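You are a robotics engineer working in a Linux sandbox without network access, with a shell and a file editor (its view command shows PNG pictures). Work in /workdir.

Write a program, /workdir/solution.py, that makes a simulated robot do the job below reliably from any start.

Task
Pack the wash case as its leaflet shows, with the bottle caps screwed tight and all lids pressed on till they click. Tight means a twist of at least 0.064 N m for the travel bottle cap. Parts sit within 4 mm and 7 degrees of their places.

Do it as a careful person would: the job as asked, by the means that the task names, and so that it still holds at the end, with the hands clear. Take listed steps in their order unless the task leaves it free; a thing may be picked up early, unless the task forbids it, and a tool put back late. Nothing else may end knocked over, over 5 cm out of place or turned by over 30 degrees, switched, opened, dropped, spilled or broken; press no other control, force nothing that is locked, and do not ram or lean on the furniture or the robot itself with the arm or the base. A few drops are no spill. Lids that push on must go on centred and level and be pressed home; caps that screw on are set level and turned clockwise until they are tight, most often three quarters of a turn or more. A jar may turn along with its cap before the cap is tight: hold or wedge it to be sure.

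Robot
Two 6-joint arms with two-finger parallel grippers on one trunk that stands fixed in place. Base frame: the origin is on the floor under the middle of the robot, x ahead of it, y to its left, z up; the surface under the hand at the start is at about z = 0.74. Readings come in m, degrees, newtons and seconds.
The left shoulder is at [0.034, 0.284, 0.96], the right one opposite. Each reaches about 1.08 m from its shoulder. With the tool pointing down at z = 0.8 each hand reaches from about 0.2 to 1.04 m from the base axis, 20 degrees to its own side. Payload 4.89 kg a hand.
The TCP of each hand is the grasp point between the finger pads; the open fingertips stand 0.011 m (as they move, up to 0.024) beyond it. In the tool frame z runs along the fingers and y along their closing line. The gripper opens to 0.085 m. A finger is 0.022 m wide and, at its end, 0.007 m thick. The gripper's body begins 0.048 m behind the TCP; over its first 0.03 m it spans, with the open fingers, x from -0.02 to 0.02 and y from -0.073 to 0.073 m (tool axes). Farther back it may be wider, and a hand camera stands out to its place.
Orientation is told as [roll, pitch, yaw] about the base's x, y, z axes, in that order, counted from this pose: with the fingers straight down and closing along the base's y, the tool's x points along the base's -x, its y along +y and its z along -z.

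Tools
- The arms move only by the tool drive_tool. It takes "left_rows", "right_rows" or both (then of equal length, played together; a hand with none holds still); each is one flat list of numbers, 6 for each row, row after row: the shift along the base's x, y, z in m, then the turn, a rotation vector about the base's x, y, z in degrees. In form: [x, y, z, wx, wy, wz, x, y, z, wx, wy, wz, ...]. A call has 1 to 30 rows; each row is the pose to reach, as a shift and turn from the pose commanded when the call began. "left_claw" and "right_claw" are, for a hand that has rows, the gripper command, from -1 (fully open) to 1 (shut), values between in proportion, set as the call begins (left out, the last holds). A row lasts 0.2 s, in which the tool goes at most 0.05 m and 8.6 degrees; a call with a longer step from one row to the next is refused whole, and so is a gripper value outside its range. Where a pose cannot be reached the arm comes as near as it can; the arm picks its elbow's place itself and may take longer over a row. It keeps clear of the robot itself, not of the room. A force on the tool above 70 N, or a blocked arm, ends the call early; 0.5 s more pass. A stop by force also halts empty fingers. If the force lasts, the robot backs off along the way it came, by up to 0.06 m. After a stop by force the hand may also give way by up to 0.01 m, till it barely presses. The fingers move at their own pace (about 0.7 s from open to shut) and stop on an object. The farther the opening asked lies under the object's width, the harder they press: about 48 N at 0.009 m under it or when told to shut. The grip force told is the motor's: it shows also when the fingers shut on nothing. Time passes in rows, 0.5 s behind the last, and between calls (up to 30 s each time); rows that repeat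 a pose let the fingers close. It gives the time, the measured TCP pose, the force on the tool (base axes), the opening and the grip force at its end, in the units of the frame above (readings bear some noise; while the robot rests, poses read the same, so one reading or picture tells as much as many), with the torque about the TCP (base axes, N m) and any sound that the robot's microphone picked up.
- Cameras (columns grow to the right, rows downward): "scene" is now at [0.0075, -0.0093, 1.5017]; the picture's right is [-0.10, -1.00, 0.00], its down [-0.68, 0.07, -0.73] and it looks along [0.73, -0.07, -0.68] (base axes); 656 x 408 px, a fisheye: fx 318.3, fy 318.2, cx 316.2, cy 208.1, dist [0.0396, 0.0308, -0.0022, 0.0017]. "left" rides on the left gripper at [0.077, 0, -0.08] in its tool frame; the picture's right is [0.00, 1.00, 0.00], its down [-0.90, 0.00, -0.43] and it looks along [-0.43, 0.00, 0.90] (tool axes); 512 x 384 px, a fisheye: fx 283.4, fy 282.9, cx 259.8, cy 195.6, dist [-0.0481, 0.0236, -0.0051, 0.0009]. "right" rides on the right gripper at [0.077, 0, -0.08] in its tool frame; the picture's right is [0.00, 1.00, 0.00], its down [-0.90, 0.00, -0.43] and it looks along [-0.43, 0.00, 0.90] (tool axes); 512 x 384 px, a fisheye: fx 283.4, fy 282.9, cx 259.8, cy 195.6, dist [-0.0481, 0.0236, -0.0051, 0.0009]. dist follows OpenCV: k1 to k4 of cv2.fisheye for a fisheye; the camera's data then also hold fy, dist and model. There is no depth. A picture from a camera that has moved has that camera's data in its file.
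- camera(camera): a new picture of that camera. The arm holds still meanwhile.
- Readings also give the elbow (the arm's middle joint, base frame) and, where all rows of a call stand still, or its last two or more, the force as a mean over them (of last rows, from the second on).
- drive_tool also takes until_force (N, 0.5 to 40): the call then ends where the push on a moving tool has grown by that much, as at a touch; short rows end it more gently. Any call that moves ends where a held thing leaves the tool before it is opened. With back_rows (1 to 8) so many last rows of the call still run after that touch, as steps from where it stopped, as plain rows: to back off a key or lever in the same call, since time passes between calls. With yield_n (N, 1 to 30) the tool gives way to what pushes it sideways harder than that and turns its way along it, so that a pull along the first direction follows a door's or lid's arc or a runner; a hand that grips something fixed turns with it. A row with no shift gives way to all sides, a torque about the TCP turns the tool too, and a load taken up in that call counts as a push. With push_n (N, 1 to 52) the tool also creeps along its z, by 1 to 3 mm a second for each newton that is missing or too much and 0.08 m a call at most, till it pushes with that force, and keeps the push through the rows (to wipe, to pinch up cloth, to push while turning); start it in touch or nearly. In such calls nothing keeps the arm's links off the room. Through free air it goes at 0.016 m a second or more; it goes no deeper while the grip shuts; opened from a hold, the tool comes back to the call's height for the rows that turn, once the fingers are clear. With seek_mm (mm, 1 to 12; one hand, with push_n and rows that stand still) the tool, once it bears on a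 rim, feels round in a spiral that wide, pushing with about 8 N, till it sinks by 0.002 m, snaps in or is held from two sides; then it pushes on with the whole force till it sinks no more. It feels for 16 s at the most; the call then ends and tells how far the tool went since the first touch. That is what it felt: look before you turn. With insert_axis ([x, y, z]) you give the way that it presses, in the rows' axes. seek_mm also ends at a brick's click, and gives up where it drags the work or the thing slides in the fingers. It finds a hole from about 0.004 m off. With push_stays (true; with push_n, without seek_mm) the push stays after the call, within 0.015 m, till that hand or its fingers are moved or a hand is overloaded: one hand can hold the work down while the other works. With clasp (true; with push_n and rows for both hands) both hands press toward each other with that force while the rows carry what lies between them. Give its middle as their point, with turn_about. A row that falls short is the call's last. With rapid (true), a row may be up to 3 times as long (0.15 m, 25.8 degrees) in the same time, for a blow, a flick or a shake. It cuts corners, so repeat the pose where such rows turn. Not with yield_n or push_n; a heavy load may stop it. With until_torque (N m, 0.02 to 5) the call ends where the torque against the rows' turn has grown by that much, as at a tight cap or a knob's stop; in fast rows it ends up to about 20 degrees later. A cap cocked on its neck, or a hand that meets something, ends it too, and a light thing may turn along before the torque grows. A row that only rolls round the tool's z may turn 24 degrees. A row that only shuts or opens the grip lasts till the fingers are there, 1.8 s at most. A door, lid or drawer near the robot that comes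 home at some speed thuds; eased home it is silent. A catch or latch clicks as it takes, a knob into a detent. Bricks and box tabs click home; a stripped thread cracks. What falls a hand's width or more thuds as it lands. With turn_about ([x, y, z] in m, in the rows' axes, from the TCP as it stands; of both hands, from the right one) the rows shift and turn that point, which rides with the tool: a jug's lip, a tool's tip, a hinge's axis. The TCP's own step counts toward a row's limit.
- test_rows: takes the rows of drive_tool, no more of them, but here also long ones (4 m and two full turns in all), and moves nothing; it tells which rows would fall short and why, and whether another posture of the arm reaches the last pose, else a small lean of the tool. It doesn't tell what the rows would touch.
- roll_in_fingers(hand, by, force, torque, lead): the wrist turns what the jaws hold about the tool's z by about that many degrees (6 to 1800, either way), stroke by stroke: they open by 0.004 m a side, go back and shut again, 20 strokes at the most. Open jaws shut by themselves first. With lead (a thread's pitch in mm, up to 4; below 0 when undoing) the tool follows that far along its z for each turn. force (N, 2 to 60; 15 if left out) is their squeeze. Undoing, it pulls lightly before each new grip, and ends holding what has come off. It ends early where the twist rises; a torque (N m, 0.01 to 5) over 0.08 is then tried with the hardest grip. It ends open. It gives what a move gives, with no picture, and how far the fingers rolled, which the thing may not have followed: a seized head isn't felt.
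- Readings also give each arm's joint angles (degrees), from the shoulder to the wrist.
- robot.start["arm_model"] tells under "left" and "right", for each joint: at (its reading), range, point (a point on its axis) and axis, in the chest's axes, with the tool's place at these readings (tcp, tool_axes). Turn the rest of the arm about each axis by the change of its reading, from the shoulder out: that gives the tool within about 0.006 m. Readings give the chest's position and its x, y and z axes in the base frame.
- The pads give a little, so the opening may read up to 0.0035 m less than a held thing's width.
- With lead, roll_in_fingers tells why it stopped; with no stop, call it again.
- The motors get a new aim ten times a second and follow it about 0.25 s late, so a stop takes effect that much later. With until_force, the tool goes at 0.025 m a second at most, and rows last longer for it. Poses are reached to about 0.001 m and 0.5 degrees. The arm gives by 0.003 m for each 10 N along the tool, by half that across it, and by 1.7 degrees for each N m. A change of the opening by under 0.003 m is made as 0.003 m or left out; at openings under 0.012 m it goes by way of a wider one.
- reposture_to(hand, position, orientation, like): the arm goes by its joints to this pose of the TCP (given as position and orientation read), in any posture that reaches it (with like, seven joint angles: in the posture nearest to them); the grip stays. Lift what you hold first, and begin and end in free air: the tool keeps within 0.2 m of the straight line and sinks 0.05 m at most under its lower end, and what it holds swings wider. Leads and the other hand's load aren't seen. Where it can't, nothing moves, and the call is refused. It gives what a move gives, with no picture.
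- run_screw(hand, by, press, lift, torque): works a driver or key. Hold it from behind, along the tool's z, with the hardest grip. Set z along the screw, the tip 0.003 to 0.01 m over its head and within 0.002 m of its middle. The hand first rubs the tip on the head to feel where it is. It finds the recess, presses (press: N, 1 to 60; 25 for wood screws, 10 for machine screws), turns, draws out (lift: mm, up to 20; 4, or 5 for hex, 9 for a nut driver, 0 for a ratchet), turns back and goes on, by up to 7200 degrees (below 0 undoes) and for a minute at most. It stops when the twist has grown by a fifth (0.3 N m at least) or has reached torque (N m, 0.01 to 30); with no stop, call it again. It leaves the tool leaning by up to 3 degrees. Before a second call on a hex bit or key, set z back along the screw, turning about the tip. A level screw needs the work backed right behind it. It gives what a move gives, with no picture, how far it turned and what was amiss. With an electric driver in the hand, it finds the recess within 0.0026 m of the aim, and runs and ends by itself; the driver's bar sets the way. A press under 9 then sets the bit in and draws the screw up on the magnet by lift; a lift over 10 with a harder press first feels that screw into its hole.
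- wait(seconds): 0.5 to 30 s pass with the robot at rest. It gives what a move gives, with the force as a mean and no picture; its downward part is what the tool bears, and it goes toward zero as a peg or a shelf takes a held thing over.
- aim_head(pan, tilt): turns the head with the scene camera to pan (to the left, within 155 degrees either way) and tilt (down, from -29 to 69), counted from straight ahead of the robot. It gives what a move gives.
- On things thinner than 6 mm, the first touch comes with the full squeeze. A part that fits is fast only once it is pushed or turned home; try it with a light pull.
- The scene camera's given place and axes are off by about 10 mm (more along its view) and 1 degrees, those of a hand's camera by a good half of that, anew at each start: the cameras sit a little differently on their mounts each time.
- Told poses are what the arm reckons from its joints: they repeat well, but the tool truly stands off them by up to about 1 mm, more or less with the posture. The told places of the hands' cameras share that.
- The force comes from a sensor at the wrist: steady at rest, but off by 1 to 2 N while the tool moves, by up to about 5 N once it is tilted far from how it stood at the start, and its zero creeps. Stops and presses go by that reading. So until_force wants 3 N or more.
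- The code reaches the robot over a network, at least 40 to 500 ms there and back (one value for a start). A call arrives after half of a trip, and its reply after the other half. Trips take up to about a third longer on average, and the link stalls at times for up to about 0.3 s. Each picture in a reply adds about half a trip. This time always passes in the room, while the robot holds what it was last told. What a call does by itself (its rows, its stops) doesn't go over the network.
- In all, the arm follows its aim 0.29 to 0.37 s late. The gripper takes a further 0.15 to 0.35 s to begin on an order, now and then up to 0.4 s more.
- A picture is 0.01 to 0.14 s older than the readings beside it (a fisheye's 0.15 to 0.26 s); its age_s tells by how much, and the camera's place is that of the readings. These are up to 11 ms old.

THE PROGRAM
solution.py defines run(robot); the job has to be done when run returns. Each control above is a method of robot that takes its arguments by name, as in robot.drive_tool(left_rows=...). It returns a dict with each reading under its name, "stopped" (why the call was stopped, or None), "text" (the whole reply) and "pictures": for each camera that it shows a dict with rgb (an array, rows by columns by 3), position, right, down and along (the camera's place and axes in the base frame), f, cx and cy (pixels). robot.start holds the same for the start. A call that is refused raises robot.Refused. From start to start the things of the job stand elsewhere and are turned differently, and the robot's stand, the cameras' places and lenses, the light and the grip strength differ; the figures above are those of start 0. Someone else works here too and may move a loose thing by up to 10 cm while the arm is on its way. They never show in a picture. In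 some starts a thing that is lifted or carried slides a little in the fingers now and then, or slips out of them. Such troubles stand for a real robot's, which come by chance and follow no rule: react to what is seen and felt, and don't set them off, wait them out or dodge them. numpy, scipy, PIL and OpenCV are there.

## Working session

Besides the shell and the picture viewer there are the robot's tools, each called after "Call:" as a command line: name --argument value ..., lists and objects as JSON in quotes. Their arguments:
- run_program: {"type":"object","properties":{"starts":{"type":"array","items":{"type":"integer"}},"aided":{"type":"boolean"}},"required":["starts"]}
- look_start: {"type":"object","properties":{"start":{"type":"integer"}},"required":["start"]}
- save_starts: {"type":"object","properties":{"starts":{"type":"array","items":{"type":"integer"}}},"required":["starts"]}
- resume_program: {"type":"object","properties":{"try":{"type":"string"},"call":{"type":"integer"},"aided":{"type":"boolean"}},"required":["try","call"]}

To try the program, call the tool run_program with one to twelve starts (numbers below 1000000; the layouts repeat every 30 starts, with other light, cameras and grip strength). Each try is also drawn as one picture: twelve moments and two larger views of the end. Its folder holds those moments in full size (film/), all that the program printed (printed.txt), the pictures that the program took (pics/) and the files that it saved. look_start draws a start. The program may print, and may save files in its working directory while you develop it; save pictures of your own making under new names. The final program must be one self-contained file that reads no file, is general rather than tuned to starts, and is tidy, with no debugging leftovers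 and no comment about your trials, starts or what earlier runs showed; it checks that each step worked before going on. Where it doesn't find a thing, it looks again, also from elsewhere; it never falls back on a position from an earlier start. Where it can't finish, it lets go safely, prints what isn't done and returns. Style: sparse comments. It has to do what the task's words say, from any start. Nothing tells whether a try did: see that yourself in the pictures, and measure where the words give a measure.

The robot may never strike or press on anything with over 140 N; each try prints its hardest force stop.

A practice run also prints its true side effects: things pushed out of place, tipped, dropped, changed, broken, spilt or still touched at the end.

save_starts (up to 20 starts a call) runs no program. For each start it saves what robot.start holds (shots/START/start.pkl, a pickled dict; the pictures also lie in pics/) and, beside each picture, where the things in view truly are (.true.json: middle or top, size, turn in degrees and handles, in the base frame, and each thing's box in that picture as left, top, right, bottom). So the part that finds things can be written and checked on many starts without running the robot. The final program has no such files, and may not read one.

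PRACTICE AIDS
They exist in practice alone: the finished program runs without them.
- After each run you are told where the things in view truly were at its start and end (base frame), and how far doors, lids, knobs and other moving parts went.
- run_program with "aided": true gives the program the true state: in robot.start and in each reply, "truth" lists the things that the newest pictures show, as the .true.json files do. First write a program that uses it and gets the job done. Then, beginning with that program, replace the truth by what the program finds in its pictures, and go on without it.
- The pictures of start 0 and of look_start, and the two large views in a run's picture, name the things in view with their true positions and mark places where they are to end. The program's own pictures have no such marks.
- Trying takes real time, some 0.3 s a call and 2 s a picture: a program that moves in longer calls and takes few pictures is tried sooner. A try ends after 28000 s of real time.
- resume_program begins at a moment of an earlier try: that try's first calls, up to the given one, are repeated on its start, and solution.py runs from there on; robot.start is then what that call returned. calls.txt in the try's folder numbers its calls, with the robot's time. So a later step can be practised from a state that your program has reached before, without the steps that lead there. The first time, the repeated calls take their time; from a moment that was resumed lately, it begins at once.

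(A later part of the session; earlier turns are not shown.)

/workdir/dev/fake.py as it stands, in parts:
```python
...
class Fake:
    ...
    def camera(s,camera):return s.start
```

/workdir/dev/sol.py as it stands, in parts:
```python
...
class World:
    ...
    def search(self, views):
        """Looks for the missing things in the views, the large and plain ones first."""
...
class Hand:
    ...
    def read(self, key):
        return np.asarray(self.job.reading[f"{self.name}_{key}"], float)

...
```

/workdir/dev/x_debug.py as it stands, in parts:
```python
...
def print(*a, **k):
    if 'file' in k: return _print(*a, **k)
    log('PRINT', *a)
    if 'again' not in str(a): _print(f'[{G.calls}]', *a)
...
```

```bash
cd /workdir/dev; cat x_debug.py; cat build.sh; cat x_probe.py | head -60
```

```text
# ================= debug wrappers (not part of the final program)
import os, pickle, time, traceback, copy, json
np.set_printoptions(precision=2, suppress=True, linewidth=220)
CFG = json.load(open('/workdir/dev/cfg.json')) if os.path.exists('/workdir/dev/cfg.json') else {}
LOG = open('log.txt', 'w')
class G: job = None; calls = 0; truth = {}; pics = 0; last_truth = None
def log(*a):
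    t = G.job.reading['time_s'] if G.job else 0
    print(f'[{G.calls:4d} {t:6.1f}]', *a, file=LOG, flush=True)
_print = print
def print(*a, **k):
    if 'file' in k: return _print(*a, **k)
    log('PRINT', *a)
    if 'again' not in str(a): _print(f'[{G.calls}]', *a)
class Spy:
    def __init__(s, r): s.r = r; s.start = r.start; s.Refused = r.Refused
    def __getattr__(s, name):
        f = getattr(s.r, name)
        def call(**k):
            try: out = f(**k)
            except s.Refused as e:
                G.calls += 1; log('REFUSED', name, e); raise
            G.calls += 1
            if name == 'camera':
                G.last_pic = out['pictures'][k['camera']]; G.last_truth = out.get('truth')
            elif name == 'drive_tool':
                h = 'left' if 'left_rows' in k else 'right'
                R = np.reshape(k[h + '_rows'], (-1, 6))
                o = {a: b for a, b in k.items() if 'rows' not in a and a != 'insert_axis'}
                heard = [l for l in out['text'].splitlines() if 'heard' in l or 'short' in l or 'slid' in l or 'left the' in l]
                log(f"  {h[0]} n{len(R)} d{R[-1][:3]*1e3} w{R[-1][3:]}", ' '.join(f'{a[-6:]}={b:.3g}' for a, b in o.items()),
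                    '-> p', np.round(np.array(out[h + '_position']) * 1e3, 1), 'o', np.array(out[h + '_orientation']), 'F', np.array(out[h + '_contact_force']),
                    'T', np.round(out[h + '_ft_torque'], 3).tolist(), f"g{out[h+'_grip_width']*1e3:.1f}/{out[h+'_grasp_force']:.0f}", out['stopped'] or '', *heard)
            return out
        return call
def tname(t):
    n = t.name
    if n.endswith("cap"): return 'travel bottle cap'
    if n.endswith("pot's lid"): return 'cream pot lid'
    return {'soap': 'guest soap', 'soap dish': 'travel soap dish'}.get(n, n)
def terr(t):
    if t.pose is None or not G.last_truth: return None
    c = put(t.pose, UP[None] * t.kind.height / 2)[0]
    T = [u for u in G.last_truth if u['name'] == tname(t) and 'centre' in u]
    if not T: return None
    u = min(T, key=lambda u: norm(np.array(u['centre']) - c))
    e = (c - u['centre']) * 1e3
    if norm(e) > 60 and t.kind.colour == 'white': return None
    return np.r_[e, (yaw_of(t.pose) - u.get('yaw', 0) + 90) % 180 - 90] if t.kind.oblong else e
def state(job):
    idx = lambda p: None if p is None else ('hand', job.hands.index(p)) if isinstance(p, Hand) else ('thing', job.world.things.index(p))
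    return dict(things=[dict({k: v for k, v in vars(t).items() if k not in ('kind', 'host', 'seat', 'parent', 'hold', 'imprint')}, imprint=t.imprint and vars(t.imprint) if isinstance(t.parent, Hand) else None, parent=idx(t.parent),
                             hold=None if t.hold is None else t.kind.holds.index(t.hold)) for t in job.world.things],
                hands=[{k: v for k, v in vars(h).items() if k != 'job'} for h in job.hands],
                world={k: v for k, v in vars(job.world).items() if k not in ('things', 'case')}, sounds=job.sounds,
                reading={k: v for k, v in job.reading.items() if k not in ('pictures', 'arm_model')})
def restore(job, s):
    s = copy.deepcopy(s)
    for t, d in zip(job.world.things, s['things']):
        p = d.pop('parent'); h = d.pop('hold'); im = d.pop('imprint', None); vars(t).update(d)
        if im: t.imprint = Imprint.__new__(Imprint); vars(t.imprint).update(im)
        t.parent = None if p is None else (job.hands if p[0] == 'hand' else job.world.things)[p[1]]
        t.hold = None if h is None else t.kind.holds[h]
    for h, d in zip(job.hands, s['hands']): vars(h).update(d)
    vars(job.world).update(s['world']); job.sounds = s['sounds']; job.reading = s['reading']
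def wrap_method(cls, name, before=None, after=None):
    f = getattr(cls, name)
    def g(self, *a, **k):
        if before: before(self, *a, **k)
        r = f(self, *a, **k)
        if after: after(self, r, *a, **k)
        return r
    setattr(cls, name, g)
def keep_picture(hand, view):
    pic = dict(G.last_pic); pic['rgb'] = np.asarray(pic['rgb'], np.uint8)
    os.makedirs('v', exist_ok=True)
    pickle.dump(dict(pic=pic, hand=hand.name, state=state(hand.job), truth=G.last_truth), open(f'v/{G.calls:04d}.pkl', 'wb'))
    log('picture', hand.name)
wrap_method(Hand, 'picture', after=keep_picture)
def after_observe(w, r, view, wanted=()):
    s = []
    for t in w.things:
        e = terr(t)
        if t.local is None: s.append(f'{t.name}:LOST')
        elif e is not None and (norm(e[:3]) > 2.5 or isinstance(t.parent, Hand) or t.kind is CASE): s.append(f'{t.name}:{e}')
    log('   errs', ' '.join(s))
wrap_method(World, 'observe', after=after_observe)
def after_measure(w, r, thing, views, give, guess=None, **k):
    if guess is None and k.get('reach') != 14 and (thing.parent is not None or not r.sure or thing.kind is CASE):
        d = inverse(thing.pose) @ r.pose
        if r.shown: log(f'   fit {thing.name} give{give[0]} {r.matched}/{r.shown}={r.share:.2f} move', (r.pose[:3, 3] - thing.pose[:3, 3]) * 1e3, turn_between(thing.pose, r.pose))
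wrap_method(World, 'measure', after=after_measure)
for _n in ('pick', 'place', 'screw', 'press', 'set_down', 'stage', 'find', 'calibrate', 'finish', 'find_fallen'):
    if hasattr(Job, _n):
        def _b(self, *a, _n=_n, **k):
            log('==', _n, *[getattr(x, 'name', '') or (f'{x.hold} lean {180 - lean_of(x.grasp):.0f} rest {lean_of(x.rest):.0f} cost {x.cost:.1f}' if isinstance(x, Grip) else '') for x in a])
        wrap_method(Job, _n, before=_b)
def after_lower(job, r, hand, way):
    p = hand.load
    log(f'   LOWER {p.name} {"corner" if len(way) > 3 else "straight"} felt', r[:3], 'height', round((p.pose[2, 3] - p.home[2, 3]) * 1e3 - p.seat.loose, 1))
wrap_method(Job, 'lower', after=after_lower)
def after_follow(im, r, view, local):
    if r is not None: log('   SLID?', (r[:3, 3] - local[:3, 3]) * 1e3, turn_between(local, r))
wrap_method(Imprint, 'follow', after=after_follow)
def after_recognise(w, r, part, views, point):
    T = [u for u in G.last_truth or [] if u['name'] == tname(part)]
    u = min(T, key=lambda u: norm(np.array(u['centre']) - point)) if T else {}
    log('   RECOGNISE', part.name, r, point, 'views', len(views), '' if not r else f'lean {lean_of(part.pose):.0f} err {terr(part)} parent {part.parent is not None}', 'truth', u.get('centre'), u.get('tilt'))
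wrap_method(World, 'recognise', after=after_recognise)
wrap_method(World, 'landed_home', after=lambda w, r, part, views: r and log('   RECOGNISE', part.name, 'HOME', terr(part)))
def before_pack(job, part):
    log('######## pack', part.name, 'cpu', round(time.process_time()))
    pickle.dump(state(job), open(f'state{G.calls}.pkl', 'wb'))
    if CFG.get('until') == part.name: raise Trouble('debug stop')
wrap_method(Job, 'pack', before=before_pack)
_init = Job.__init__
def init(self, robot):
    if CFG.get('resume'): robot.start = dict(robot.start, pictures={k: dict(position=[0,0,0],right=[1,0,0],down=[0,1,0],along=[0,0,1]) for k in ('left','right')})
    _init(self, robot); G.job = self
Job.__init__ = init
if CFG.get('resume'):
    def survey(job):
        restore(job, pickle.load(open(CFG['resume'], 'rb')))
        G.calls = int(CFG['resume'].split('state')[-1][:-4])
    Job.survey = survey
    _pack = Job.pack
    Job.pack = lambda job, part: None if part.done else _pack(job, part)
G.rel = {}
def cap_rel(truth, name):
    b = [u for u in truth if u['name'] == name]; caps = [u for u in truth if u['name'] == 'travel bottle cap']
    if not b or not caps: return None
    c = min(caps, key=lambda u: norm(np.array(u['centre'][:2]) - b[0]['centre'][:2]))
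    return c['yaw'] - b[0]['yaw'] if norm(np.array(c['centre'][:2]) - b[0]['centre'][:2]) < 0.01 else None
def before_screw(job, cap):
    if G.last_truth: G.rel[cap.host.name] = cap_rel(G.last_truth, cap.host.name)
wrap_method(Job, 'screw', before=before_screw)
def verdict(robot):
    truth = robot.camera(camera='scene').get('truth')
    if not truth: return ''
    pickle.dump(truth, open('end_truth.pkl', 'wb'))
    c = [u for u in truth if u['name'] == 'wash case']
    if not c: return 'case unseen'
    poses = {'wash case': upright(*c[0]['centre'][:2], TABLE, c[0]['yaw'])}; bad = []
    for t in G.job.parts:
        poses[t.name] = poses[t.host.name] @ frame(MM * np.array([t.seat.x, t.seat.y, t.seat.z]))
        want = put(poses[t.name], UP[None] * t.kind.height / 2)[0]
        T = [u for u in truth if u['name'] == tname(t)]
        if not T: bad.append(t.name + ':unseen'); continue
        e = min(((np.array(u['centre']) - want) * 1e3 for u in T), key=norm)
        if norm(e[:2]) > 2.8 or abs(e[2]) > 0.75: bad.append(f'{t.name}:{np.round(e, 1)}')
    caps = [None if r is None or cap_rel(truth, n) is None else int((r - cap_rel(truth, n)) % 360 + 360) for n, r in G.rel.items()]
    return f"VERDICT {'BAD ' + ' '.join(bad[:4]) if bad else 'ok'} caps {caps}"
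_run = run
def run(robot):
    try: _run(Spy(robot))
    except Exception:
        log(traceback.format_exc()); raise
    v = verdict(robot); log(v)
    _print('time', G.job.reading['time_s'], 'calls', G.calls, 'cpu', round(time.process_time()), v)
#!/bin/bash
cd /workdir/dev
python3 - "$@" <<'PY'
import glob,sys
parts=[open(f).read().strip('\n') for f in sorted(glob.glob('src/*.py'))]
src='\n\n\n'.join(parts)+'\n'
open('sol.py','w').write(src)
if len(sys.argv)>1:
    extra=''.join('\n\n'+open(f).read() for f in sys.argv[1:] if f!='final')
    open('../solution.py','w').write(src+extra)
PY
def run(robot):
    robot.start = dict(robot.start, pictures={k: dict(position=[0,0,0],right=[1,0,0],down=[0,1,0],along=[0,0,1]) for k in ('left','right')})
    job = Job(robot); hand = job.hands[1]
    def truth():
        T = job.reading['truth']
        b = [u for u in T if u['name'] == 'conditioner bottle'][0]
        c = min((u for u in T if u['name'] == 'travel bottle cap'), key=lambda u: norm(np.subtract(u['centre'][:2], b['centre'][:2])))
        return b, c
    b0, c0 = truth(); st = dict(rel=c0['yaw'] - b0['yaw'], tot=0, b=b0['yaw'])
    def show(tag):
        b, c = truth(); rel = c['yaw'] - b['yaw']; st['tot'] += (st['rel'] - rel + 30) % 360 - 30; st['rel'] = rel
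        w = hand.wrench
        print(f"{tag} y{tool_angles(hand.pose)[0]:.0f} z{hand.pose[2,3]*1e3:.1f} F{w[0]:.0f},{w[1]:.0f},{w[2]:.0f} Tz{w[5]:.3f} cap{st['tot']:.0f} b{wrap(b['yaw']-st['b']):.0f}", 'STOP' if job.reading['stopped'] else '', job.sounds); job.sounds = ''
    hold = CAP.holds[0]
    yaw, pitch, _ = tool_angles(hand.pose); print('tilt', pitch)
    cap = upright(*c0['centre'][:2], 0.823); cap[:2, 3] = (hand.pose @ inverse(grasp(hold, yaw, round(pitch / 6) * 6)))[:2, 3]
    grip = grasp(hold, yaw, round(pitch / 6) * 6)
    hand.go(cap @ grip, 0.005, rest=2, until_force=7)
    def turning(by):
        held = inverse(cap) @ hand.aim
        return [cap @ upright(yaw=-angle) @ held for angle in np.linspace(0, by, int(abs(by) / 8) + 2)[1:]]
    span = 120
    for stroke in range(6):
        hand.grip(0.0, free=False)
        first, angle, n = hand.pose, 0, 0
        while angle < span - 15 and n < 4:
            hand.push(20); before = hand.wrench[5]
            ok = hand.push(20, turning(span - angle), until_torque=0.095); show(f's{stroke} from{before:.3f}')
            angle = (10 - yaw_of(hand.pose @ inverse(first))) % 360 - 10
            if not ok:
                n += 1
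                hand.push(20); before = hand.wrench[5]
                p = turning(3); hand.push(20, p + p[-1:] * 4); show(f'   static3 from{before:.3f}')
                angle = (10 - yaw_of(hand.pose @ inverse(first))) % 360 - 10
        hand.push(1)
        cap = lifted(cap, hand.pose[2, 3] - first[2, 3])
        hand.grip(ajar(hold) + 4 * MM)
        if n >= 4 and st['tot'] > 530: break
        hand.drive(turning(-angle)); hand.go(cap @ grip, rest=2)
```

```bash
cd /workdir/dev; cat > x_peek.py <<'E'
def run(robot):
    np.set_printoptions(precision=3, suppress=True, linewidth=200)
    def show(tag, r):
        T = r.get('truth') or []
        for u in T:
            if u['name'] in ('conditioner bottle',) or u['name'] == 'travel bottle cap' and u['centre'][1] < -0.02:
                print('  ', u['name'], u['centre'], u['yaw'], u.get('tilt'), u.get('foot_top_z'))
        for h in ('left', 'right'):
            if r[h + '_position'][2] < 0.95:
                print(tag, h, r[h + '_position'], r[h + '_orientation'], r[h + '_contact_force'], r[h + '_ft_torque'], r[h + '_grip_width'], r[h + '_grasp_force'], r.get('stopped'))
    show('start', robot.start)
    show('scene', robot.camera(camera='scene'))
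E
./build.sh x_peek.py
```

```text
(no output)
```

Call:
resume_program --try "049_start3007" --call 225 --aided true

```text
start 3007: the program crashed; ended at 505 s after 1 calls; force stops 0; side effects: none; picture: runs/050_start3007/film.png
truly, at the start (base frame, m): wash case middle [0.809, -0.009, 0.757], turned -90.0 degrees; shampoo bottle middle [0.973, 0.367, 0.781], turned -173.0 degrees; shower gel bottle middle [0.881, 0.198, 0.781], turned 176.0 degrees; conditioner bottle middle [0.659, 0.287, 0.781], turned -83.0 degrees; day cream pot middle [0.762, 0.381, 0.754], turned 97.0 degrees; night cream pot middle [0.663, 0.11, 0.754], turned -35.0 degrees; toothbrush tube middle [0.7, 0.188, 0.789], turned -112.0 degrees; travel soap dish middle [0.684, -0.035, 0.749], turned 77.0 degrees; guest soap middle [0.676, -0.323, 0.752], turned -89.0 degrees; travel bottle cap middle [0.763, 0.251, 0.75], turned -168.0 degrees; travel bottle cap middle [0.966, 0.297, 0.75], turned -46.0 degrees; travel bottle cap middle [0.598, 0.193, 0.75], turned -60.0 degrees; cream pot lid middle [0.781, 0.155, 0.748], turned -99.0 degrees; cream pot lid middle [0.839, 0.327, 0.748], turned -177.0 degrees; soap dish lid middle [0.687, -0.45, 0.751], turned 34.0 degrees; wash case lid middle [0.819, -0.262, 0.797], turned -85.0 degrees
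truly, at the end (base frame, m): wash case middle [0.811, -0.009, 0.757], turned -92.0 degrees; shampoo bottle middle [0.846, 0.064, 0.789], turned 145.0 degrees; shower gel bottle middle [0.844, 0.012, 0.789], turned 141.0 degrees; conditioner bottle middle [0.842, -0.041, 0.789], turned 35.0 degrees; day cream pot middle [0.762, 0.381, 0.754], turned 97.0 degrees; night cream pot middle [0.663, 0.11, 0.754], turned -35.0 degrees; toothbrush tube middle [0.7, 0.188, 0.789], turned -112.0 degrees; travel soap dish middle [0.684, -0.035, 0.749], turned 77.0 degrees; guest soap middle [0.676, -0.323, 0.752], turned -89.0 degrees; travel bottle cap middle [0.846, 0.064, 0.828], turned -4.0 degrees; travel bottle cap middle [0.844, 0.012, 0.828], turned 88.0 degrees; travel bottle cap middle [0.842, -0.041, 0.833], turned 58.0 degrees; cream pot lid middle [0.781, 0.155, 0.748], turned -99.0 degrees; cream pot lid middle [0.839, 0.327, 0.748], turned -177.0 degrees; soap dish lid middle [0.687, -0.45, 0.751], turned 34.0 degrees; wash case lid middle [0.819, -0.262, 0.797], turned -85.0 degrees
   conditioner bottle [0.842, -0.041, 0.789] 35.0 0 [0.748, 0.831]
   travel bottle cap [0.842, -0.041, 0.833] 58.0 0 [0.823, 0.843]
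start right [0.8414, -0.0412, 0.8902] [0.2, -0.2, 178.2] [-1.2, 0.4, 0.4] [-0.04, -0.18, 0.0] 0.0439 0.0 None
   conditioner bottle [0.842, -0.041, 0.789] 35.0 0 [0.748, 0.831]
   travel bottle cap [0.842, -0.041, 0.833] 58.0 0 [0.823, 0.843]
Traceback (most recent call last):
  File "solution.py", line 1956, in run
    show('scene', robot.camera(camera='scene'))
    ~~~~^^^^^^^^^^^^^^^^^^^^^^^^^^^^^^^^^^^^^^^
  File "solution.py", line 1953, in show
    if r[h + '_position'][2] < 0.95:
       ~^^^^^^^^^^^^^^^^^
KeyError: 'left_position'
```

Call:
resume_program --try "049_start3007" --call 230 --aided true

```text
start 3007: the program crashed; ended at 522 s after 1 calls; force stops 0; side effects: case rinse cap is still touched; picture: runs/051_start3007/film.png
truly, at the start (base frame, m): wash case middle [0.809, -0.009, 0.757], turned -90.0 degrees; shampoo bottle middle [0.973, 0.367, 0.781], turned -173.0 degrees; shower gel bottle middle [0.881, 0.198, 0.781], turned 176.0 degrees; conditioner bottle middle [0.659, 0.287, 0.781], turned -83.0 degrees; day cream pot middle [0.762, 0.381, 0.754], turned 97.0 degrees; night cream pot middle [0.663, 0.11, 0.754], turned -35.0 degrees; toothbrush tube middle [0.7, 0.188, 0.789], turned -112.0 degrees; travel soap dish middle [0.684, -0.035, 0.749], turned 77.0 degrees; guest soap middle [0.676, -0.323, 0.752], turned -89.0 degrees; travel bottle cap middle [0.763, 0.251, 0.75], turned -168.0 degrees; travel bottle cap middle [0.966, 0.297, 0.75], turned -46.0 degrees; travel bottle cap middle [0.598, 0.193, 0.75], turned -60.0 degrees; cream pot lid middle [0.781, 0.155, 0.748], turned -99.0 degrees; cream pot lid middle [0.839, 0.327, 0.748], turned -177.0 degrees; soap dish lid middle [0.687, -0.45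, 0.751], turned 34.0 degrees; wash case lid middle [0.819, -0.262, 0.797], turned -85.0 degrees
truly, at the end (base frame, m): wash case middle [0.811, -0.009, 0.757], turned -92.0 degrees; shampoo bottle middle [0.846, 0.064, 0.789], turned 145.0 degrees; shower gel bottle middle [0.844, 0.012, 0.789], turned 141.0 degrees; conditioner bottle middle [0.843, -0.04, 0.789], turned 33.0 degrees; day cream pot middle [0.762, 0.381, 0.754], turned 97.0 degrees; night cream pot middle [0.663, 0.11, 0.754], turned -35.0 degrees; toothbrush tube middle [0.7, 0.188, 0.789], turned -112.0 degrees; travel soap dish middle [0.684, -0.035, 0.749], turned 77.0 degrees; guest soap middle [0.676, -0.323, 0.752], turned -89.0 degrees; travel bottle cap middle [0.846, 0.064, 0.828], turned -4.0 degrees; travel bottle cap middle [0.844, 0.012, 0.828], turned 88.0 degrees; travel bottle cap middle [0.843, -0.04, 0.83], turned 97.0 degrees; cream pot lid middle [0.781, 0.155, 0.748], turned -99.0 degrees; cream pot lid middle [0.839, 0.327, 0.748], turned -177.0 degrees; soap dish lid middle [0.687, -0.45, 0.751], turned 34.0 degrees; wash case lid middle [0.819, -0.262, 0.797], turned -85.0 degrees
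   conditioner bottle [0.843, -0.04, 0.789] 33.0 0 [0.748, 0.831]
   travel bottle cap [0.843, -0.04, 0.83] 97.0 0 [0.82, 0.84]
start right [0.8427, -0.0395, 0.84] [0.2, 0.5, -141.3] [-2.4, 1.0, 19.9] [-0.03, -0.08, 0.03] 0.0299 29.1 None
   conditioner bottle [0.843, -0.04, 0.789] 33.0 0 [0.748, 0.831]
   travel bottle cap [0.843, -0.04, 0.83] 97.0 0 [0.82, 0.84]
Traceback (most recent call last):
  File "solution.py", line 1956, in run
    show('scene', robot.camera(camera='scene'))
    ~~~~^^^^^^^^^^^^^^^^^^^^^^^^^^^^^^^^^^^^^^^
  File "solution.py", line 1953, in show
    if r[h + '_position'][2] < 0.95:
       ~^^^^^^^^^^^^^^^^^
KeyError: 'left_position'
```

Call:
resume_program --try "049_start3007" --call 239 --aided true

```text
start 3007: the program crashed; ended at 549 s after 1 calls; force stops 0; side effects: case rinse is still touched; case rinse cap is still touched; picture: runs/052_start3007/film.png
truly, at the start (base frame, m): wash case middle [0.809, -0.009, 0.757], turned -90.0 degrees; shampoo bottle middle [0.973, 0.367, 0.781], turned -173.0 degrees; shower gel bottle middle [0.881, 0.198, 0.781], turned 176.0 degrees; conditioner bottle middle [0.659, 0.287, 0.781], turned -83.0 degrees; day cream pot middle [0.762, 0.381, 0.754], turned 97.0 degrees; night cream pot middle [0.663, 0.11, 0.754], turned -35.0 degrees; toothbrush tube middle [0.7, 0.188, 0.789], turned -112.0 degrees; travel soap dish middle [0.684, -0.035, 0.749], turned 77.0 degrees; guest soap middle [0.676, -0.323, 0.752], turned -89.0 degrees; travel bottle cap middle [0.763, 0.251, 0.75], turned -168.0 degrees; travel bottle cap middle [0.966, 0.297, 0.75], turned -46.0 degrees; travel bottle cap middle [0.598, 0.193, 0.75], turned -60.0 degrees; cream pot lid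 middle [0.781, 0.155, 0.748], turned -99.0 degrees; cream pot lid middle [0.839, 0.327, 0.748], turned -177.0 degrees; soap dish lid middle [0.687, -0.45, 0.751], turned 34.0 degrees; wash case lid middle [0.819, -0.262, 0.797], turned -85.0 degrees
truly, at the end (base frame, m): wash case middle [0.811, -0.009, 0.757], turned -92.0 degrees; shampoo bottle middle [0.846, 0.064, 0.789], turned 145.0 degrees; shower gel bottle middle [0.844, 0.012, 0.789], turned 141.0 degrees; conditioner bottle middle [0.843, -0.039, 0.789], turned -55.0 degrees; day cream pot middle [0.762, 0.381, 0.754], turned 97.0 degrees; night cream pot middle [0.663, 0.11, 0.754], turned -35.0 degrees; toothbrush tube middle [0.7, 0.188, 0.789], turned -112.0 degrees; travel soap dish middle [0.684, -0.035, 0.749], turned 77.0 degrees; guest soap middle [0.676, -0.323, 0.752], turned -89.0 degrees; travel bottle cap middle [0.846, 0.064, 0.828], turned -4.0 degrees; travel bottle cap middle [0.844, 0.012, 0.828], turned 88.0 degrees; travel bottle cap middle [0.843, -0.04, 0.829], turned -130.0 degrees; cream pot lid middle [0.781, 0.155, 0.748], turned -99.0 degrees; cream pot lid middle [0.839, 0.327, 0.748], turned -177.0 degrees; soap dish lid middle [0.687, -0.45, 0.751], turned 34.0 degrees; wash case lid middle [0.819, -0.262, 0.797], turned -85.0 degrees
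   conditioner bottle [0.843, -0.039, 0.789] -55.0 0 [0.748, 0.831]
   travel bottle cap [0.843, -0.04, 0.829] -130.0 0 [0.819, 0.839]
start right [0.8429, -0.0394, 0.8382] [0.2, 0.0, -49.6] [-2.7, 0.8, 21.0] [-0.1, 0.14, 0.07] 0.0296 29.1 None
   conditioner bottle [0.843, -0.039, 0.789] -55.0 0 [0.748, 0.831]
   travel bottle cap [0.843, -0.04, 0.829] -130.0 0 [0.819, 0.839]
Traceback (most recent call last):
  File "solution.py", line 1956, in run
    show('scene', robot.camera(camera='scene'))
    ~~~~^^^^^^^^^^^^^^^^^^^^^^^^^^^^^^^^^^^^^^^
  File "solution.py", line 1953, in show
    if r[h + '_position'][2] < 0.95:
       ~^^^^^^^^^^^^^^^^^
KeyError: 'left_position'
```

Call:
resume_program --try "049_start3007" --call 243 --aided true

```text
start 3007: the program crashed; ended at 556 s after 1 calls; force stops 0; side effects: case rinse is still touched; case rinse cap is still touched; picture: runs/053_start3007/film.png
truly, at the start (base frame, m): wash case middle [0.809, -0.009, 0.757], turned -90.0 degrees; shampoo bottle middle [0.973, 0.367, 0.781], turned -173.0 degrees; shower gel bottle middle [0.881, 0.198, 0.781], turned 176.0 degrees; conditioner bottle middle [0.659, 0.287, 0.781], turned -83.0 degrees; day cream pot middle [0.762, 0.381, 0.754], turned 97.0 degrees; night cream pot middle [0.663, 0.11, 0.754], turned -35.0 degrees; toothbrush tube middle [0.7, 0.188, 0.789], turned -112.0 degrees; travel soap dish middle [0.684, -0.035, 0.749], turned 77.0 degrees; guest soap middle [0.676, -0.323, 0.752], turned -89.0 degrees; travel bottle cap middle [0.763, 0.251, 0.75], turned -168.0 degrees; travel bottle cap middle [0.966, 0.297, 0.75], turned -46.0 degrees; travel bottle cap middle [0.598, 0.193, 0.75], turned -60.0 degrees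; cream pot lid middle [0.781, 0.155, 0.748], turned -99.0 degrees; cream pot lid middle [0.839, 0.327, 0.748], turned -177.0 degrees; soap dish lid middle [0.687, -0.45, 0.751], turned 34.0 degrees; wash case lid middle [0.819, -0.262, 0.797], turned -85.0 degrees
truly, at the end (base frame, m): wash case middle [0.811, -0.009, 0.757], turned -92.0 degrees; shampoo bottle middle [0.846, 0.064, 0.789], turned 145.0 degrees; shower gel bottle middle [0.844, 0.012, 0.789], turned 141.0 degrees; conditioner bottle middle [0.843, -0.04, 0.79], turned -57.0 degrees; day cream pot middle [0.762, 0.381, 0.754], turned 97.0 degrees; night cream pot middle [0.663, 0.11, 0.754], turned -35.0 degrees; toothbrush tube middle [0.7, 0.188, 0.789], turned -112.0 degrees; travel soap dish middle [0.684, -0.035, 0.749], turned 77.0 degrees; guest soap middle [0.676, -0.323, 0.752], turned -89.0 degrees; travel bottle cap middle [0.846, 0.064, 0.828], turned -4.0 degrees; travel bottle cap middle [0.844, 0.012, 0.828], turned 88.0 degrees; travel bottle cap middle [0.843, -0.04, 0.829], turned -133.0 degrees; cream pot lid middle [0.781, 0.155, 0.748], turned -99.0 degrees; cream pot lid middle [0.839, 0.327, 0.748], turned -177.0 degrees; soap dish lid middle [0.687, -0.45, 0.751], turned 34.0 degrees; wash case lid middle [0.819, -0.262, 0.797], turned -85.0 degrees
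   conditioner bottle [0.843, -0.04, 0.79] -57.0 0 [0.748, 0.831]
   travel bottle cap [0.843, -0.04, 0.829] -133.0 0 [0.819, 0.839]
start right [0.8427, -0.0393, 0.8384] [0.2, -0.3, -52.7] [-1.1, 0.3, 2.8] [-0.11, 0.0, -0.02] 0.0296 29.1 stopped in row 2 (right hand): the torque grew by the amount asked; the commanded pose is now the measured one
   conditioner bottle [0.843, -0.04, 0.79] -57.0 0 [0.748, 0.831]
   travel bottle cap [0.843, -0.04, 0.829] -133.0 0 [0.819, 0.839]
Traceback (most recent call last):
  File "solution.py", line 1956, in run
    show('scene', robot.camera(camera='scene'))
    ~~~~^^^^^^^^^^^^^^^^^^^^^^^^^^^^^^^^^^^^^^^
  File "solution.py", line 1953, in show
    if r[h + '_position'][2] < 0.95:
       ~^^^^^^^^^^^^^^^^^
KeyError: 'left_position'
```

```bash
cd /workdir/dev; cat > t33.py <<'E'
import re,glob,sys
import numpy as np
out=[]
for f in sorted(glob.glob('../runs/0[34]*/log.txt')):
    L=open(f).read().splitlines()
    cur=None; zs=[]
    for l in L:
        if '== screw' in l or '########' in l or '== ' in l and 'find' not in l:
            if cur and zs: out.append((f[8:22],cur,zs))
            cur=l.split('screw')[1] if '== screw' in l else None; zs=[]
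        elif cur:
            m=re.search(r'-> p \[\s*(\S+)\s+(\S+)\s+(\S+)\s*\] o \[\s*(\S+)\s+(\S+)\s+(\S+)\s*\].* g([\d.]+)/(\d+)',l)
            if m and float(m[8])>5: zs.append((float(m[3]),float(m[8]),'push_n' in l, 'torque=' in l,int(l[1:5])))
rows=[]
for f,c,zs in out:
    z=[a[0] for a in zs]
    rows.append((z[0]-min(z),f,c,zs[0][1],zs[0][4],[round(z[0]-v,1) for v in z]))
rows.sort(reverse=True)
print(len(rows),np.percentile([r[0] for r in rows],[0,10,50,90,97,100]))
for r in rows[:22]: print(round(r[0],1),*r[1:5],r[5][:16])
print()
for r in rows[len(rows)//2:len(rows)//2+3]: print(round(r[0],1),*r[1:5],r[5][:16])
g=np.array([r[3] for r in rows]); s=np.array([r[0] for r in rows])
for lo in range(24,64,4):
    k=(g>=lo)&(g<lo+4)
    if k.any(): print(lo,k.sum(),s[k].mean().round(1),s[k].max().round(1))
E
python3 t33.py
cat > x_peek.py <<'E'
def run(robot):
    r = robot.start
    for u in r.get('truth') or []:
        if u['name'] in ('conditioner bottle',) or u['name'] == 'travel bottle cap' and u['centre'][1] < -0.02:
            print('  ', u['name'], u['centre'], u['yaw'], u.get('tilt'), u.get('foot_top_z'))
    print(r['text'][:1200])
E
./build.sh x_peek.py
```

```text
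260 [ 0.3  5.   5.9  8.8 11.1 14.4]
14.4 048_start160/l  shampoo bottle's cap 31.0 153 [0.0, 0.8, 3.5, 3.0, 3.4, 4.0, 5.3, 5.1, 4.8, 6.3, 9.6, 9.3, 9.4, 10.0, 11.7, 11.0]
13.1 034_start9/log  shower gel bottle's cap 30.0 211 [0.0, 1.4, 3.4, 4.9, 4.6, 5.2, 7.1, 12.1, 12.9, 13.0, 13.1, 13.1]
13.1 034_start9/log  shampoo bottle's cap 30.0 157 [0.0, 1.7, 6.7, 6.5, 7.5, 7.7, 9.6, 9.3, 9.1, 10.2, 12.2, 12.1, 11.8, 12.0, 12.9, 13.1]
13.0 035_start9/log  shower gel bottle's cap 29.0 205 [0.0, 0.1, 2.1, 3.5, 3.3, 3.4, 5.5, 12.6, 13.0, 13.0, 13.0, 13.0]
12.1 034_start4/log  shampoo bottle's cap 30.0 248 [0.0, 0.9, 7.3, 8.9, 8.9, 7.8, 8.2, 10.5, 12.0, 12.1, 12.0, 12.1]
12.0 035_start9/log  shampoo bottle's cap 30.0 146 [0.0, 1.4, 3.1, 3.2, 3.0, 3.3, 6.6, 6.4, 5.7, 5.9, 7.5, 7.3, 8.7, 9.3, 11.3, 11.3]
11.7 035_start4/log  shampoo bottle's cap 29.0 220 [0.0, 0.2, 2.2, 4.0, 3.7, 3.8, 5.1, 10.4, 11.6, 11.6, 11.7, 11.7]
11.1 046_start190/l  shower gel bottle's cap 36.0 213 [0.0, 1.2, 2.8, 4.6, 4.2, 4.2, 5.3, 10.4, 10.9, 11.0, 10.6, 11.1, 10.8, 10.8]
11.1 046_start190/l  shampoo bottle's cap 35.0 131 [0.0, 0.2, 2.9, 2.7, 2.2, 2.9, 6.1, 5.8, 6.4, 6.8, 7.7, 7.5, 7.3, 7.4, 9.0, 8.7]
10.5 035_start9/log  conditioner bottle's cap 30.0 248 [0.0, 2.6, 3.9, 5.7, 5.4, 5.7, 8.6, 9.9, 10.3, 10.5, 10.5, 10.5]
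10.4 048_start160/l  conditioner bottle's cap 31.0 270 [0.0, 0.8, 6.7, 7.9, 7.8, 7.8, 8.0, 9.9, 10.3, 10.3, 10.3, 10.4, 10.4, 10.3]
10.0 035_start4/log  conditioner bottle's cap 30.0 333 [0.0, 0.5, 4.4, 8.4, 8.3, 8.1, 8.2, 9.7, 9.9, 10.0, 10.0, 10.0]
9.9 046_start189/l  conditioner bottle's cap 36.0 233 [0.0, 0.7, 3.0, 4.6, 4.3, 4.9, 5.8, 8.9, 9.8, 9.8, 9.4, 9.9, 9.5, 9.4]
9.9 040_start144/l  conditioner bottle's cap 30.0 212 [0.0, 0.1, 2.3, 4.7, 4.4, 5.6, 7.1, 9.3, 9.9, 9.9, 9.8, 9.8]
9.8 048_start226/l  shampoo bottle's cap 35.0 250 [0.0, 0.1, 2.2, 4.0, 3.8, 4.0, 4.5, 6.2, 7.0, 7.0, 7.7, 7.8, 9.5, 9.8]
9.7 037_start21/lo  shampoo bottle's cap 28.0 291 [0.0, 1.7, 5.0, 6.6, 6.1, 5.6, 7.8, 9.3, 9.2, 9.7, 9.4, 9.1]
9.6 048_start242/l  shower gel bottle's cap 27.0 166 [0.0, 0.3, 2.5, 4.3, 4.1, 4.3, 5.0, 9.2, 9.6, 9.6, 9.6, 9.6, 9.6, 9.6]
9.5 040_start144/l  shower gel bottle's cap 31.0 168 [0.0, 0.3, 2.7, 4.3, 4.3, 4.3, 4.5, 7.6, 9.2, 9.4, 9.5, 9.5]
9.2 046_start164/l  shower gel bottle's cap 32.0 210 [0.0, 0.2, 1.3, 1.2, 0.8, 0.9, 2.1, 1.8, 2.1, 2.3, 3.4, 3.4, 3.6, 3.9, 5.4, 5.3]
9.2 037_start21/lo  shower gel bottle's cap 28.0 334 [0.0, 2.2, 5.5, 6.9, 6.7, 7.2, 7.3, 8.8, 9.1, 9.2, 9.0, 9.0]
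9.2 048_start244/l  conditioner bottle's cap 38.0 215 [0.0, 0.1, 2.1, 3.8, 3.7, 3.8, 4.0, 6.0, 7.5, 7.5, 9.2, 9.2, 9.2, 9.2]
9.0 034_start2/log  shower gel bottle's cap 34.0 197 [0.0, -0.1, 2.0, 3.9, 3.8, 3.6, 3.9, 5.6, 7.5, 7.6, 9.0, 9.0]

5.9 037_start17/lo  conditioner bottle's cap 36.0 315 [0.0, 0.7, 2.0, 3.6, 3.2, 3.4, 4.0, 5.5, 5.5, 5.9, 5.7, 5.7]
5.9 035_start10/lo  shower gel bottle's cap 37.0 265 [0.0, 0.3, 1.7, 3.3, 3.0, 3.4, 3.9, 5.4, 5.6, 5.9, 5.7, 5.7]
5.9 034_start2/log  shampoo bottle's cap 34.0 120 [0.0, 0.9, 2.4, 4.0, 3.9, 3.7, 4.0, 5.3, 5.6, 5.9, 5.9, 5.9]
24 9 7.4 9.6
28 29 9.1 14.4
32 34 6.8 11.1
36 86 6.0 11.1
40 57 5.8 8.8
44 42 5.7 8.0
48 3 5.6 5.9
```

Call:
resume_program --try "049_start3007" --call 228 --aided true

```text
start 3007: the program ran to its end; ended at 512 s after 0 calls; force stops 0; side effects: case rinse cap is still touched; picture: runs/054_start3007/film.png
truly, at the start (base frame, m): wash case middle [0.809, -0.009, 0.757], turned -90.0 degrees; shampoo bottle middle [0.973, 0.367, 0.781], turned -173.0 degrees; shower gel bottle middle [0.881, 0.198, 0.781], turned 176.0 degrees; conditioner bottle middle [0.659, 0.287, 0.781], turned -83.0 degrees; day cream pot middle [0.762, 0.381, 0.754], turned 97.0 degrees; night cream pot middle [0.663, 0.11, 0.754], turned -35.0 degrees; toothbrush tube middle [0.7, 0.188, 0.789], turned -112.0 degrees; travel soap dish middle [0.684, -0.035, 0.749], turned 77.0 degrees; guest soap middle [0.676, -0.323, 0.752], turned -89.0 degrees; travel bottle cap middle [0.763, 0.251, 0.75], turned -168.0 degrees; travel bottle cap middle [0.966, 0.297, 0.75], turned -46.0 degrees; travel bottle cap middle [0.598, 0.193, 0.75], turned -60.0 degrees; cream pot lid middle [0.781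, 0.155, 0.748], turned -99.0 degrees; cream pot lid middle [0.839, 0.327, 0.748], turned -177.0 degrees; soap dish lid middle [0.687, -0.45, 0.751], turned 34.0 degrees; wash case lid middle [0.819, -0.262, 0.797], turned -85.0 degrees
truly, at the end (base frame, m): wash case middle [0.811, -0.009, 0.757], turned -92.0 degrees; shampoo bottle middle [0.846, 0.064, 0.789], turned 145.0 degrees; shower gel bottle middle [0.844, 0.012, 0.789], turned 141.0 degrees; conditioner bottle middle [0.842, -0.04, 0.789], turned 35.0 degrees; day cream pot middle [0.762, 0.381, 0.754], turned 97.0 degrees; night cream pot middle [0.663, 0.11, 0.754], turned -35.0 degrees; toothbrush tube middle [0.7, 0.188, 0.789], turned -112.0 degrees; travel soap dish middle [0.684, -0.035, 0.749], turned 77.0 degrees; guest soap middle [0.676, -0.323, 0.752], turned -89.0 degrees; travel bottle cap middle [0.846, 0.064, 0.828], turned -4.0 degrees; travel bottle cap middle [0.844, 0.012, 0.828], turned 88.0 degrees; travel bottle cap middle [0.842, -0.04, 0.833], turned 58.0 degrees; cream pot lid middle [0.781, 0.155, 0.748], turned -99.0 degrees; cream pot lid middle [0.839, 0.327, 0.748], turned -177.0 degrees; soap dish lid middle [0.687, -0.45, 0.751], turned 34.0 degrees; wash case lid middle [0.819, -0.262, 0.797], turned -85.0 degrees
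   conditioner bottle [0.842, -0.04, 0.789] 35.0 0 [0.748, 0.831]
   travel bottle cap [0.842, -0.04, 0.833] 58.0 0 [0.823, 0.843]
time_s: 511.6
left_position: [0.4195, 0.2695, 1.0297]
left_orientation: [-0.1, 0.0, 0.0]
left_contact_force: [-0.1, 0.1, -0.9]
left_mean force: [-0.12, -0.12, -1.0]
left_ft_torque: [-0.02, -0.03, 0.0]
left_grip_width: 0.0348
left_grasp_force: 0.0
left_joint angles: [2.5, -15.5, 0.0, 120.0, 104.5, 89.9, 2.5]
left_elbow: [-0.054, 0.4179, 1.3701]
right_position: [0.8426, -0.04, 0.8507]
right_orientation: [0.1, 0.6, 178.6]
right_contact_force: [-1.9, -0.5, 18.1]
right_mean force: [-2.71, -0.88, 15.32]
right_ft_torque: [-0.03, 0.0, 0.01]
right_grip_width: 0.0299
right_grasp_force: 28.6
right_joint angles: [17.1, 61.3, 0.0, 39.3, 101.1, 90.3, -161.4]
right_elbow: [0.414, -0.304, 1.1641]
right joints allow a turn about the tool's z of: [330.0, -10.0]
chest position: [-0.0004, 0.0001, 0.96]
chest axes: [[1.0, 0.0, 0.0005], [0.0, 1.0, 0.0], [-0.0005, 0.0, 1.0]]
head pan, tilt: [0.3, 43.4]
```

Call:
resume_program --try "049_start3007" --call 229 --aided true

```text
start 3007: the program ran to its end; ended at 517 s after 0 calls; force stops 0; side effects: case rinse cap is still touched; picture: runs/055_start3007/film.png
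truly, at the start (base frame, m): wash case middle [0.809, -0.009, 0.757], turned -90.0 degrees; shampoo bottle middle [0.973, 0.367, 0.781], turned -173.0 degrees; shower gel bottle middle [0.881, 0.198, 0.781], turned 176.0 degrees; conditioner bottle middle [0.659, 0.287, 0.781], turned -83.0 degrees; day cream pot middle [0.762, 0.381, 0.754], turned 97.0 degrees; night cream pot middle [0.663, 0.11, 0.754], turned -35.0 degrees; toothbrush tube middle [0.7, 0.188, 0.789], turned -112.0 degrees; travel soap dish middle [0.684, -0.035, 0.749], turned 77.0 degrees; guest soap middle [0.676, -0.323, 0.752], turned -89.0 degrees; travel bottle cap middle [0.763, 0.251, 0.75], turned -168.0 degrees; travel bottle cap middle [0.966, 0.297, 0.75], turned -46.0 degrees; travel bottle cap middle [0.598, 0.193, 0.75], turned -60.0 degrees; cream pot lid middle [0.781, 0.155, 0.748], turned -99.0 degrees; cream pot lid middle [0.839, 0.327, 0.748], turned -177.0 degrees; soap dish lid middle [0.687, -0.45, 0.751], turned 34.0 degrees; wash case lid middle [0.819, -0.262, 0.797], turned -85.0 degrees
truly, at the end (base frame, m): wash case middle [0.811, -0.009, 0.757], turned -92.0 degrees; shampoo bottle middle [0.846, 0.064, 0.789], turned 145.0 degrees; shower gel bottle middle [0.844, 0.012, 0.789], turned 141.0 degrees; conditioner bottle middle [0.843, -0.04, 0.789], turned 34.0 degrees; day cream pot middle [0.762, 0.381, 0.754], turned 97.0 degrees; night cream pot middle [0.663, 0.11, 0.754], turned -35.0 degrees; toothbrush tube middle [0.7, 0.188, 0.789], turned -112.0 degrees; travel soap dish middle [0.684, -0.035, 0.749], turned 77.0 degrees; guest soap middle [0.676, -0.323, 0.752], turned -89.0 degrees; travel bottle cap middle [0.846, 0.064, 0.828], turned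 -4.0 degrees; travel bottle cap middle [0.844, 0.012, 0.828], turned 88.0 degrees; travel bottle cap middle [0.843, -0.04, 0.831], turned -107.0 degrees; cream pot lid middle [0.781, 0.155, 0.748], turned -99.0 degrees; cream pot lid middle [0.839, 0.327, 0.748], turned -177.0 degrees; soap dish lid middle [0.687, -0.45, 0.751], turned 34.0 degrees; wash case lid middle [0.819, -0.262, 0.797], turned -85.0 degrees
   conditioner bottle [0.843, -0.04, 0.789] 34.0 0 [0.748, 0.831]
   travel bottle cap [0.843, -0.04, 0.831] -107.0 0 [0.821, 0.841]
time_s: 516.6
left_position: [0.4194, 0.2695, 1.0297]
left_orientation: [-0.1, 0.0, 0.0]
left_contact_force: [0.0, 0.2, -1.2]
left_ft_torque: [-0.03, -0.01, 0.01]
left_grip_width: 0.0348
left_grasp_force: 0.0
left_joint angles: [2.5, -15.5, 0.0, 120.0, 104.5, 89.9, 2.5]
left_elbow: [-0.0538, 0.418, 1.37]
right_position: [0.8427, -0.0395, 0.8426]
right_orientation: [0.2, -0.4, 14.6]
right_contact_force: [-2.3, 0.4, 18.0]
right_ft_torque: [-0.03, 0.01, 0.02]
right_grip_width: 0.0299
right_grasp_force: 29.0
right_joint angles: [17.0, 61.7, 0.0, 39.7, 101.9, 89.8, 2.4]
right_elbow: [0.4159, -0.304, 1.1612]
right joints allow a turn about the tool's z of: [170.0, -170.0]
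chest position: [-0.0004, 0.0001, 0.96]
chest axes: [[1.0, 0.0, 0.0006], [0.0, 1.0, 0.0], [-0.0006, 0.0, 1.0]]
head pan, tilt: [0.3, 43.4]
```

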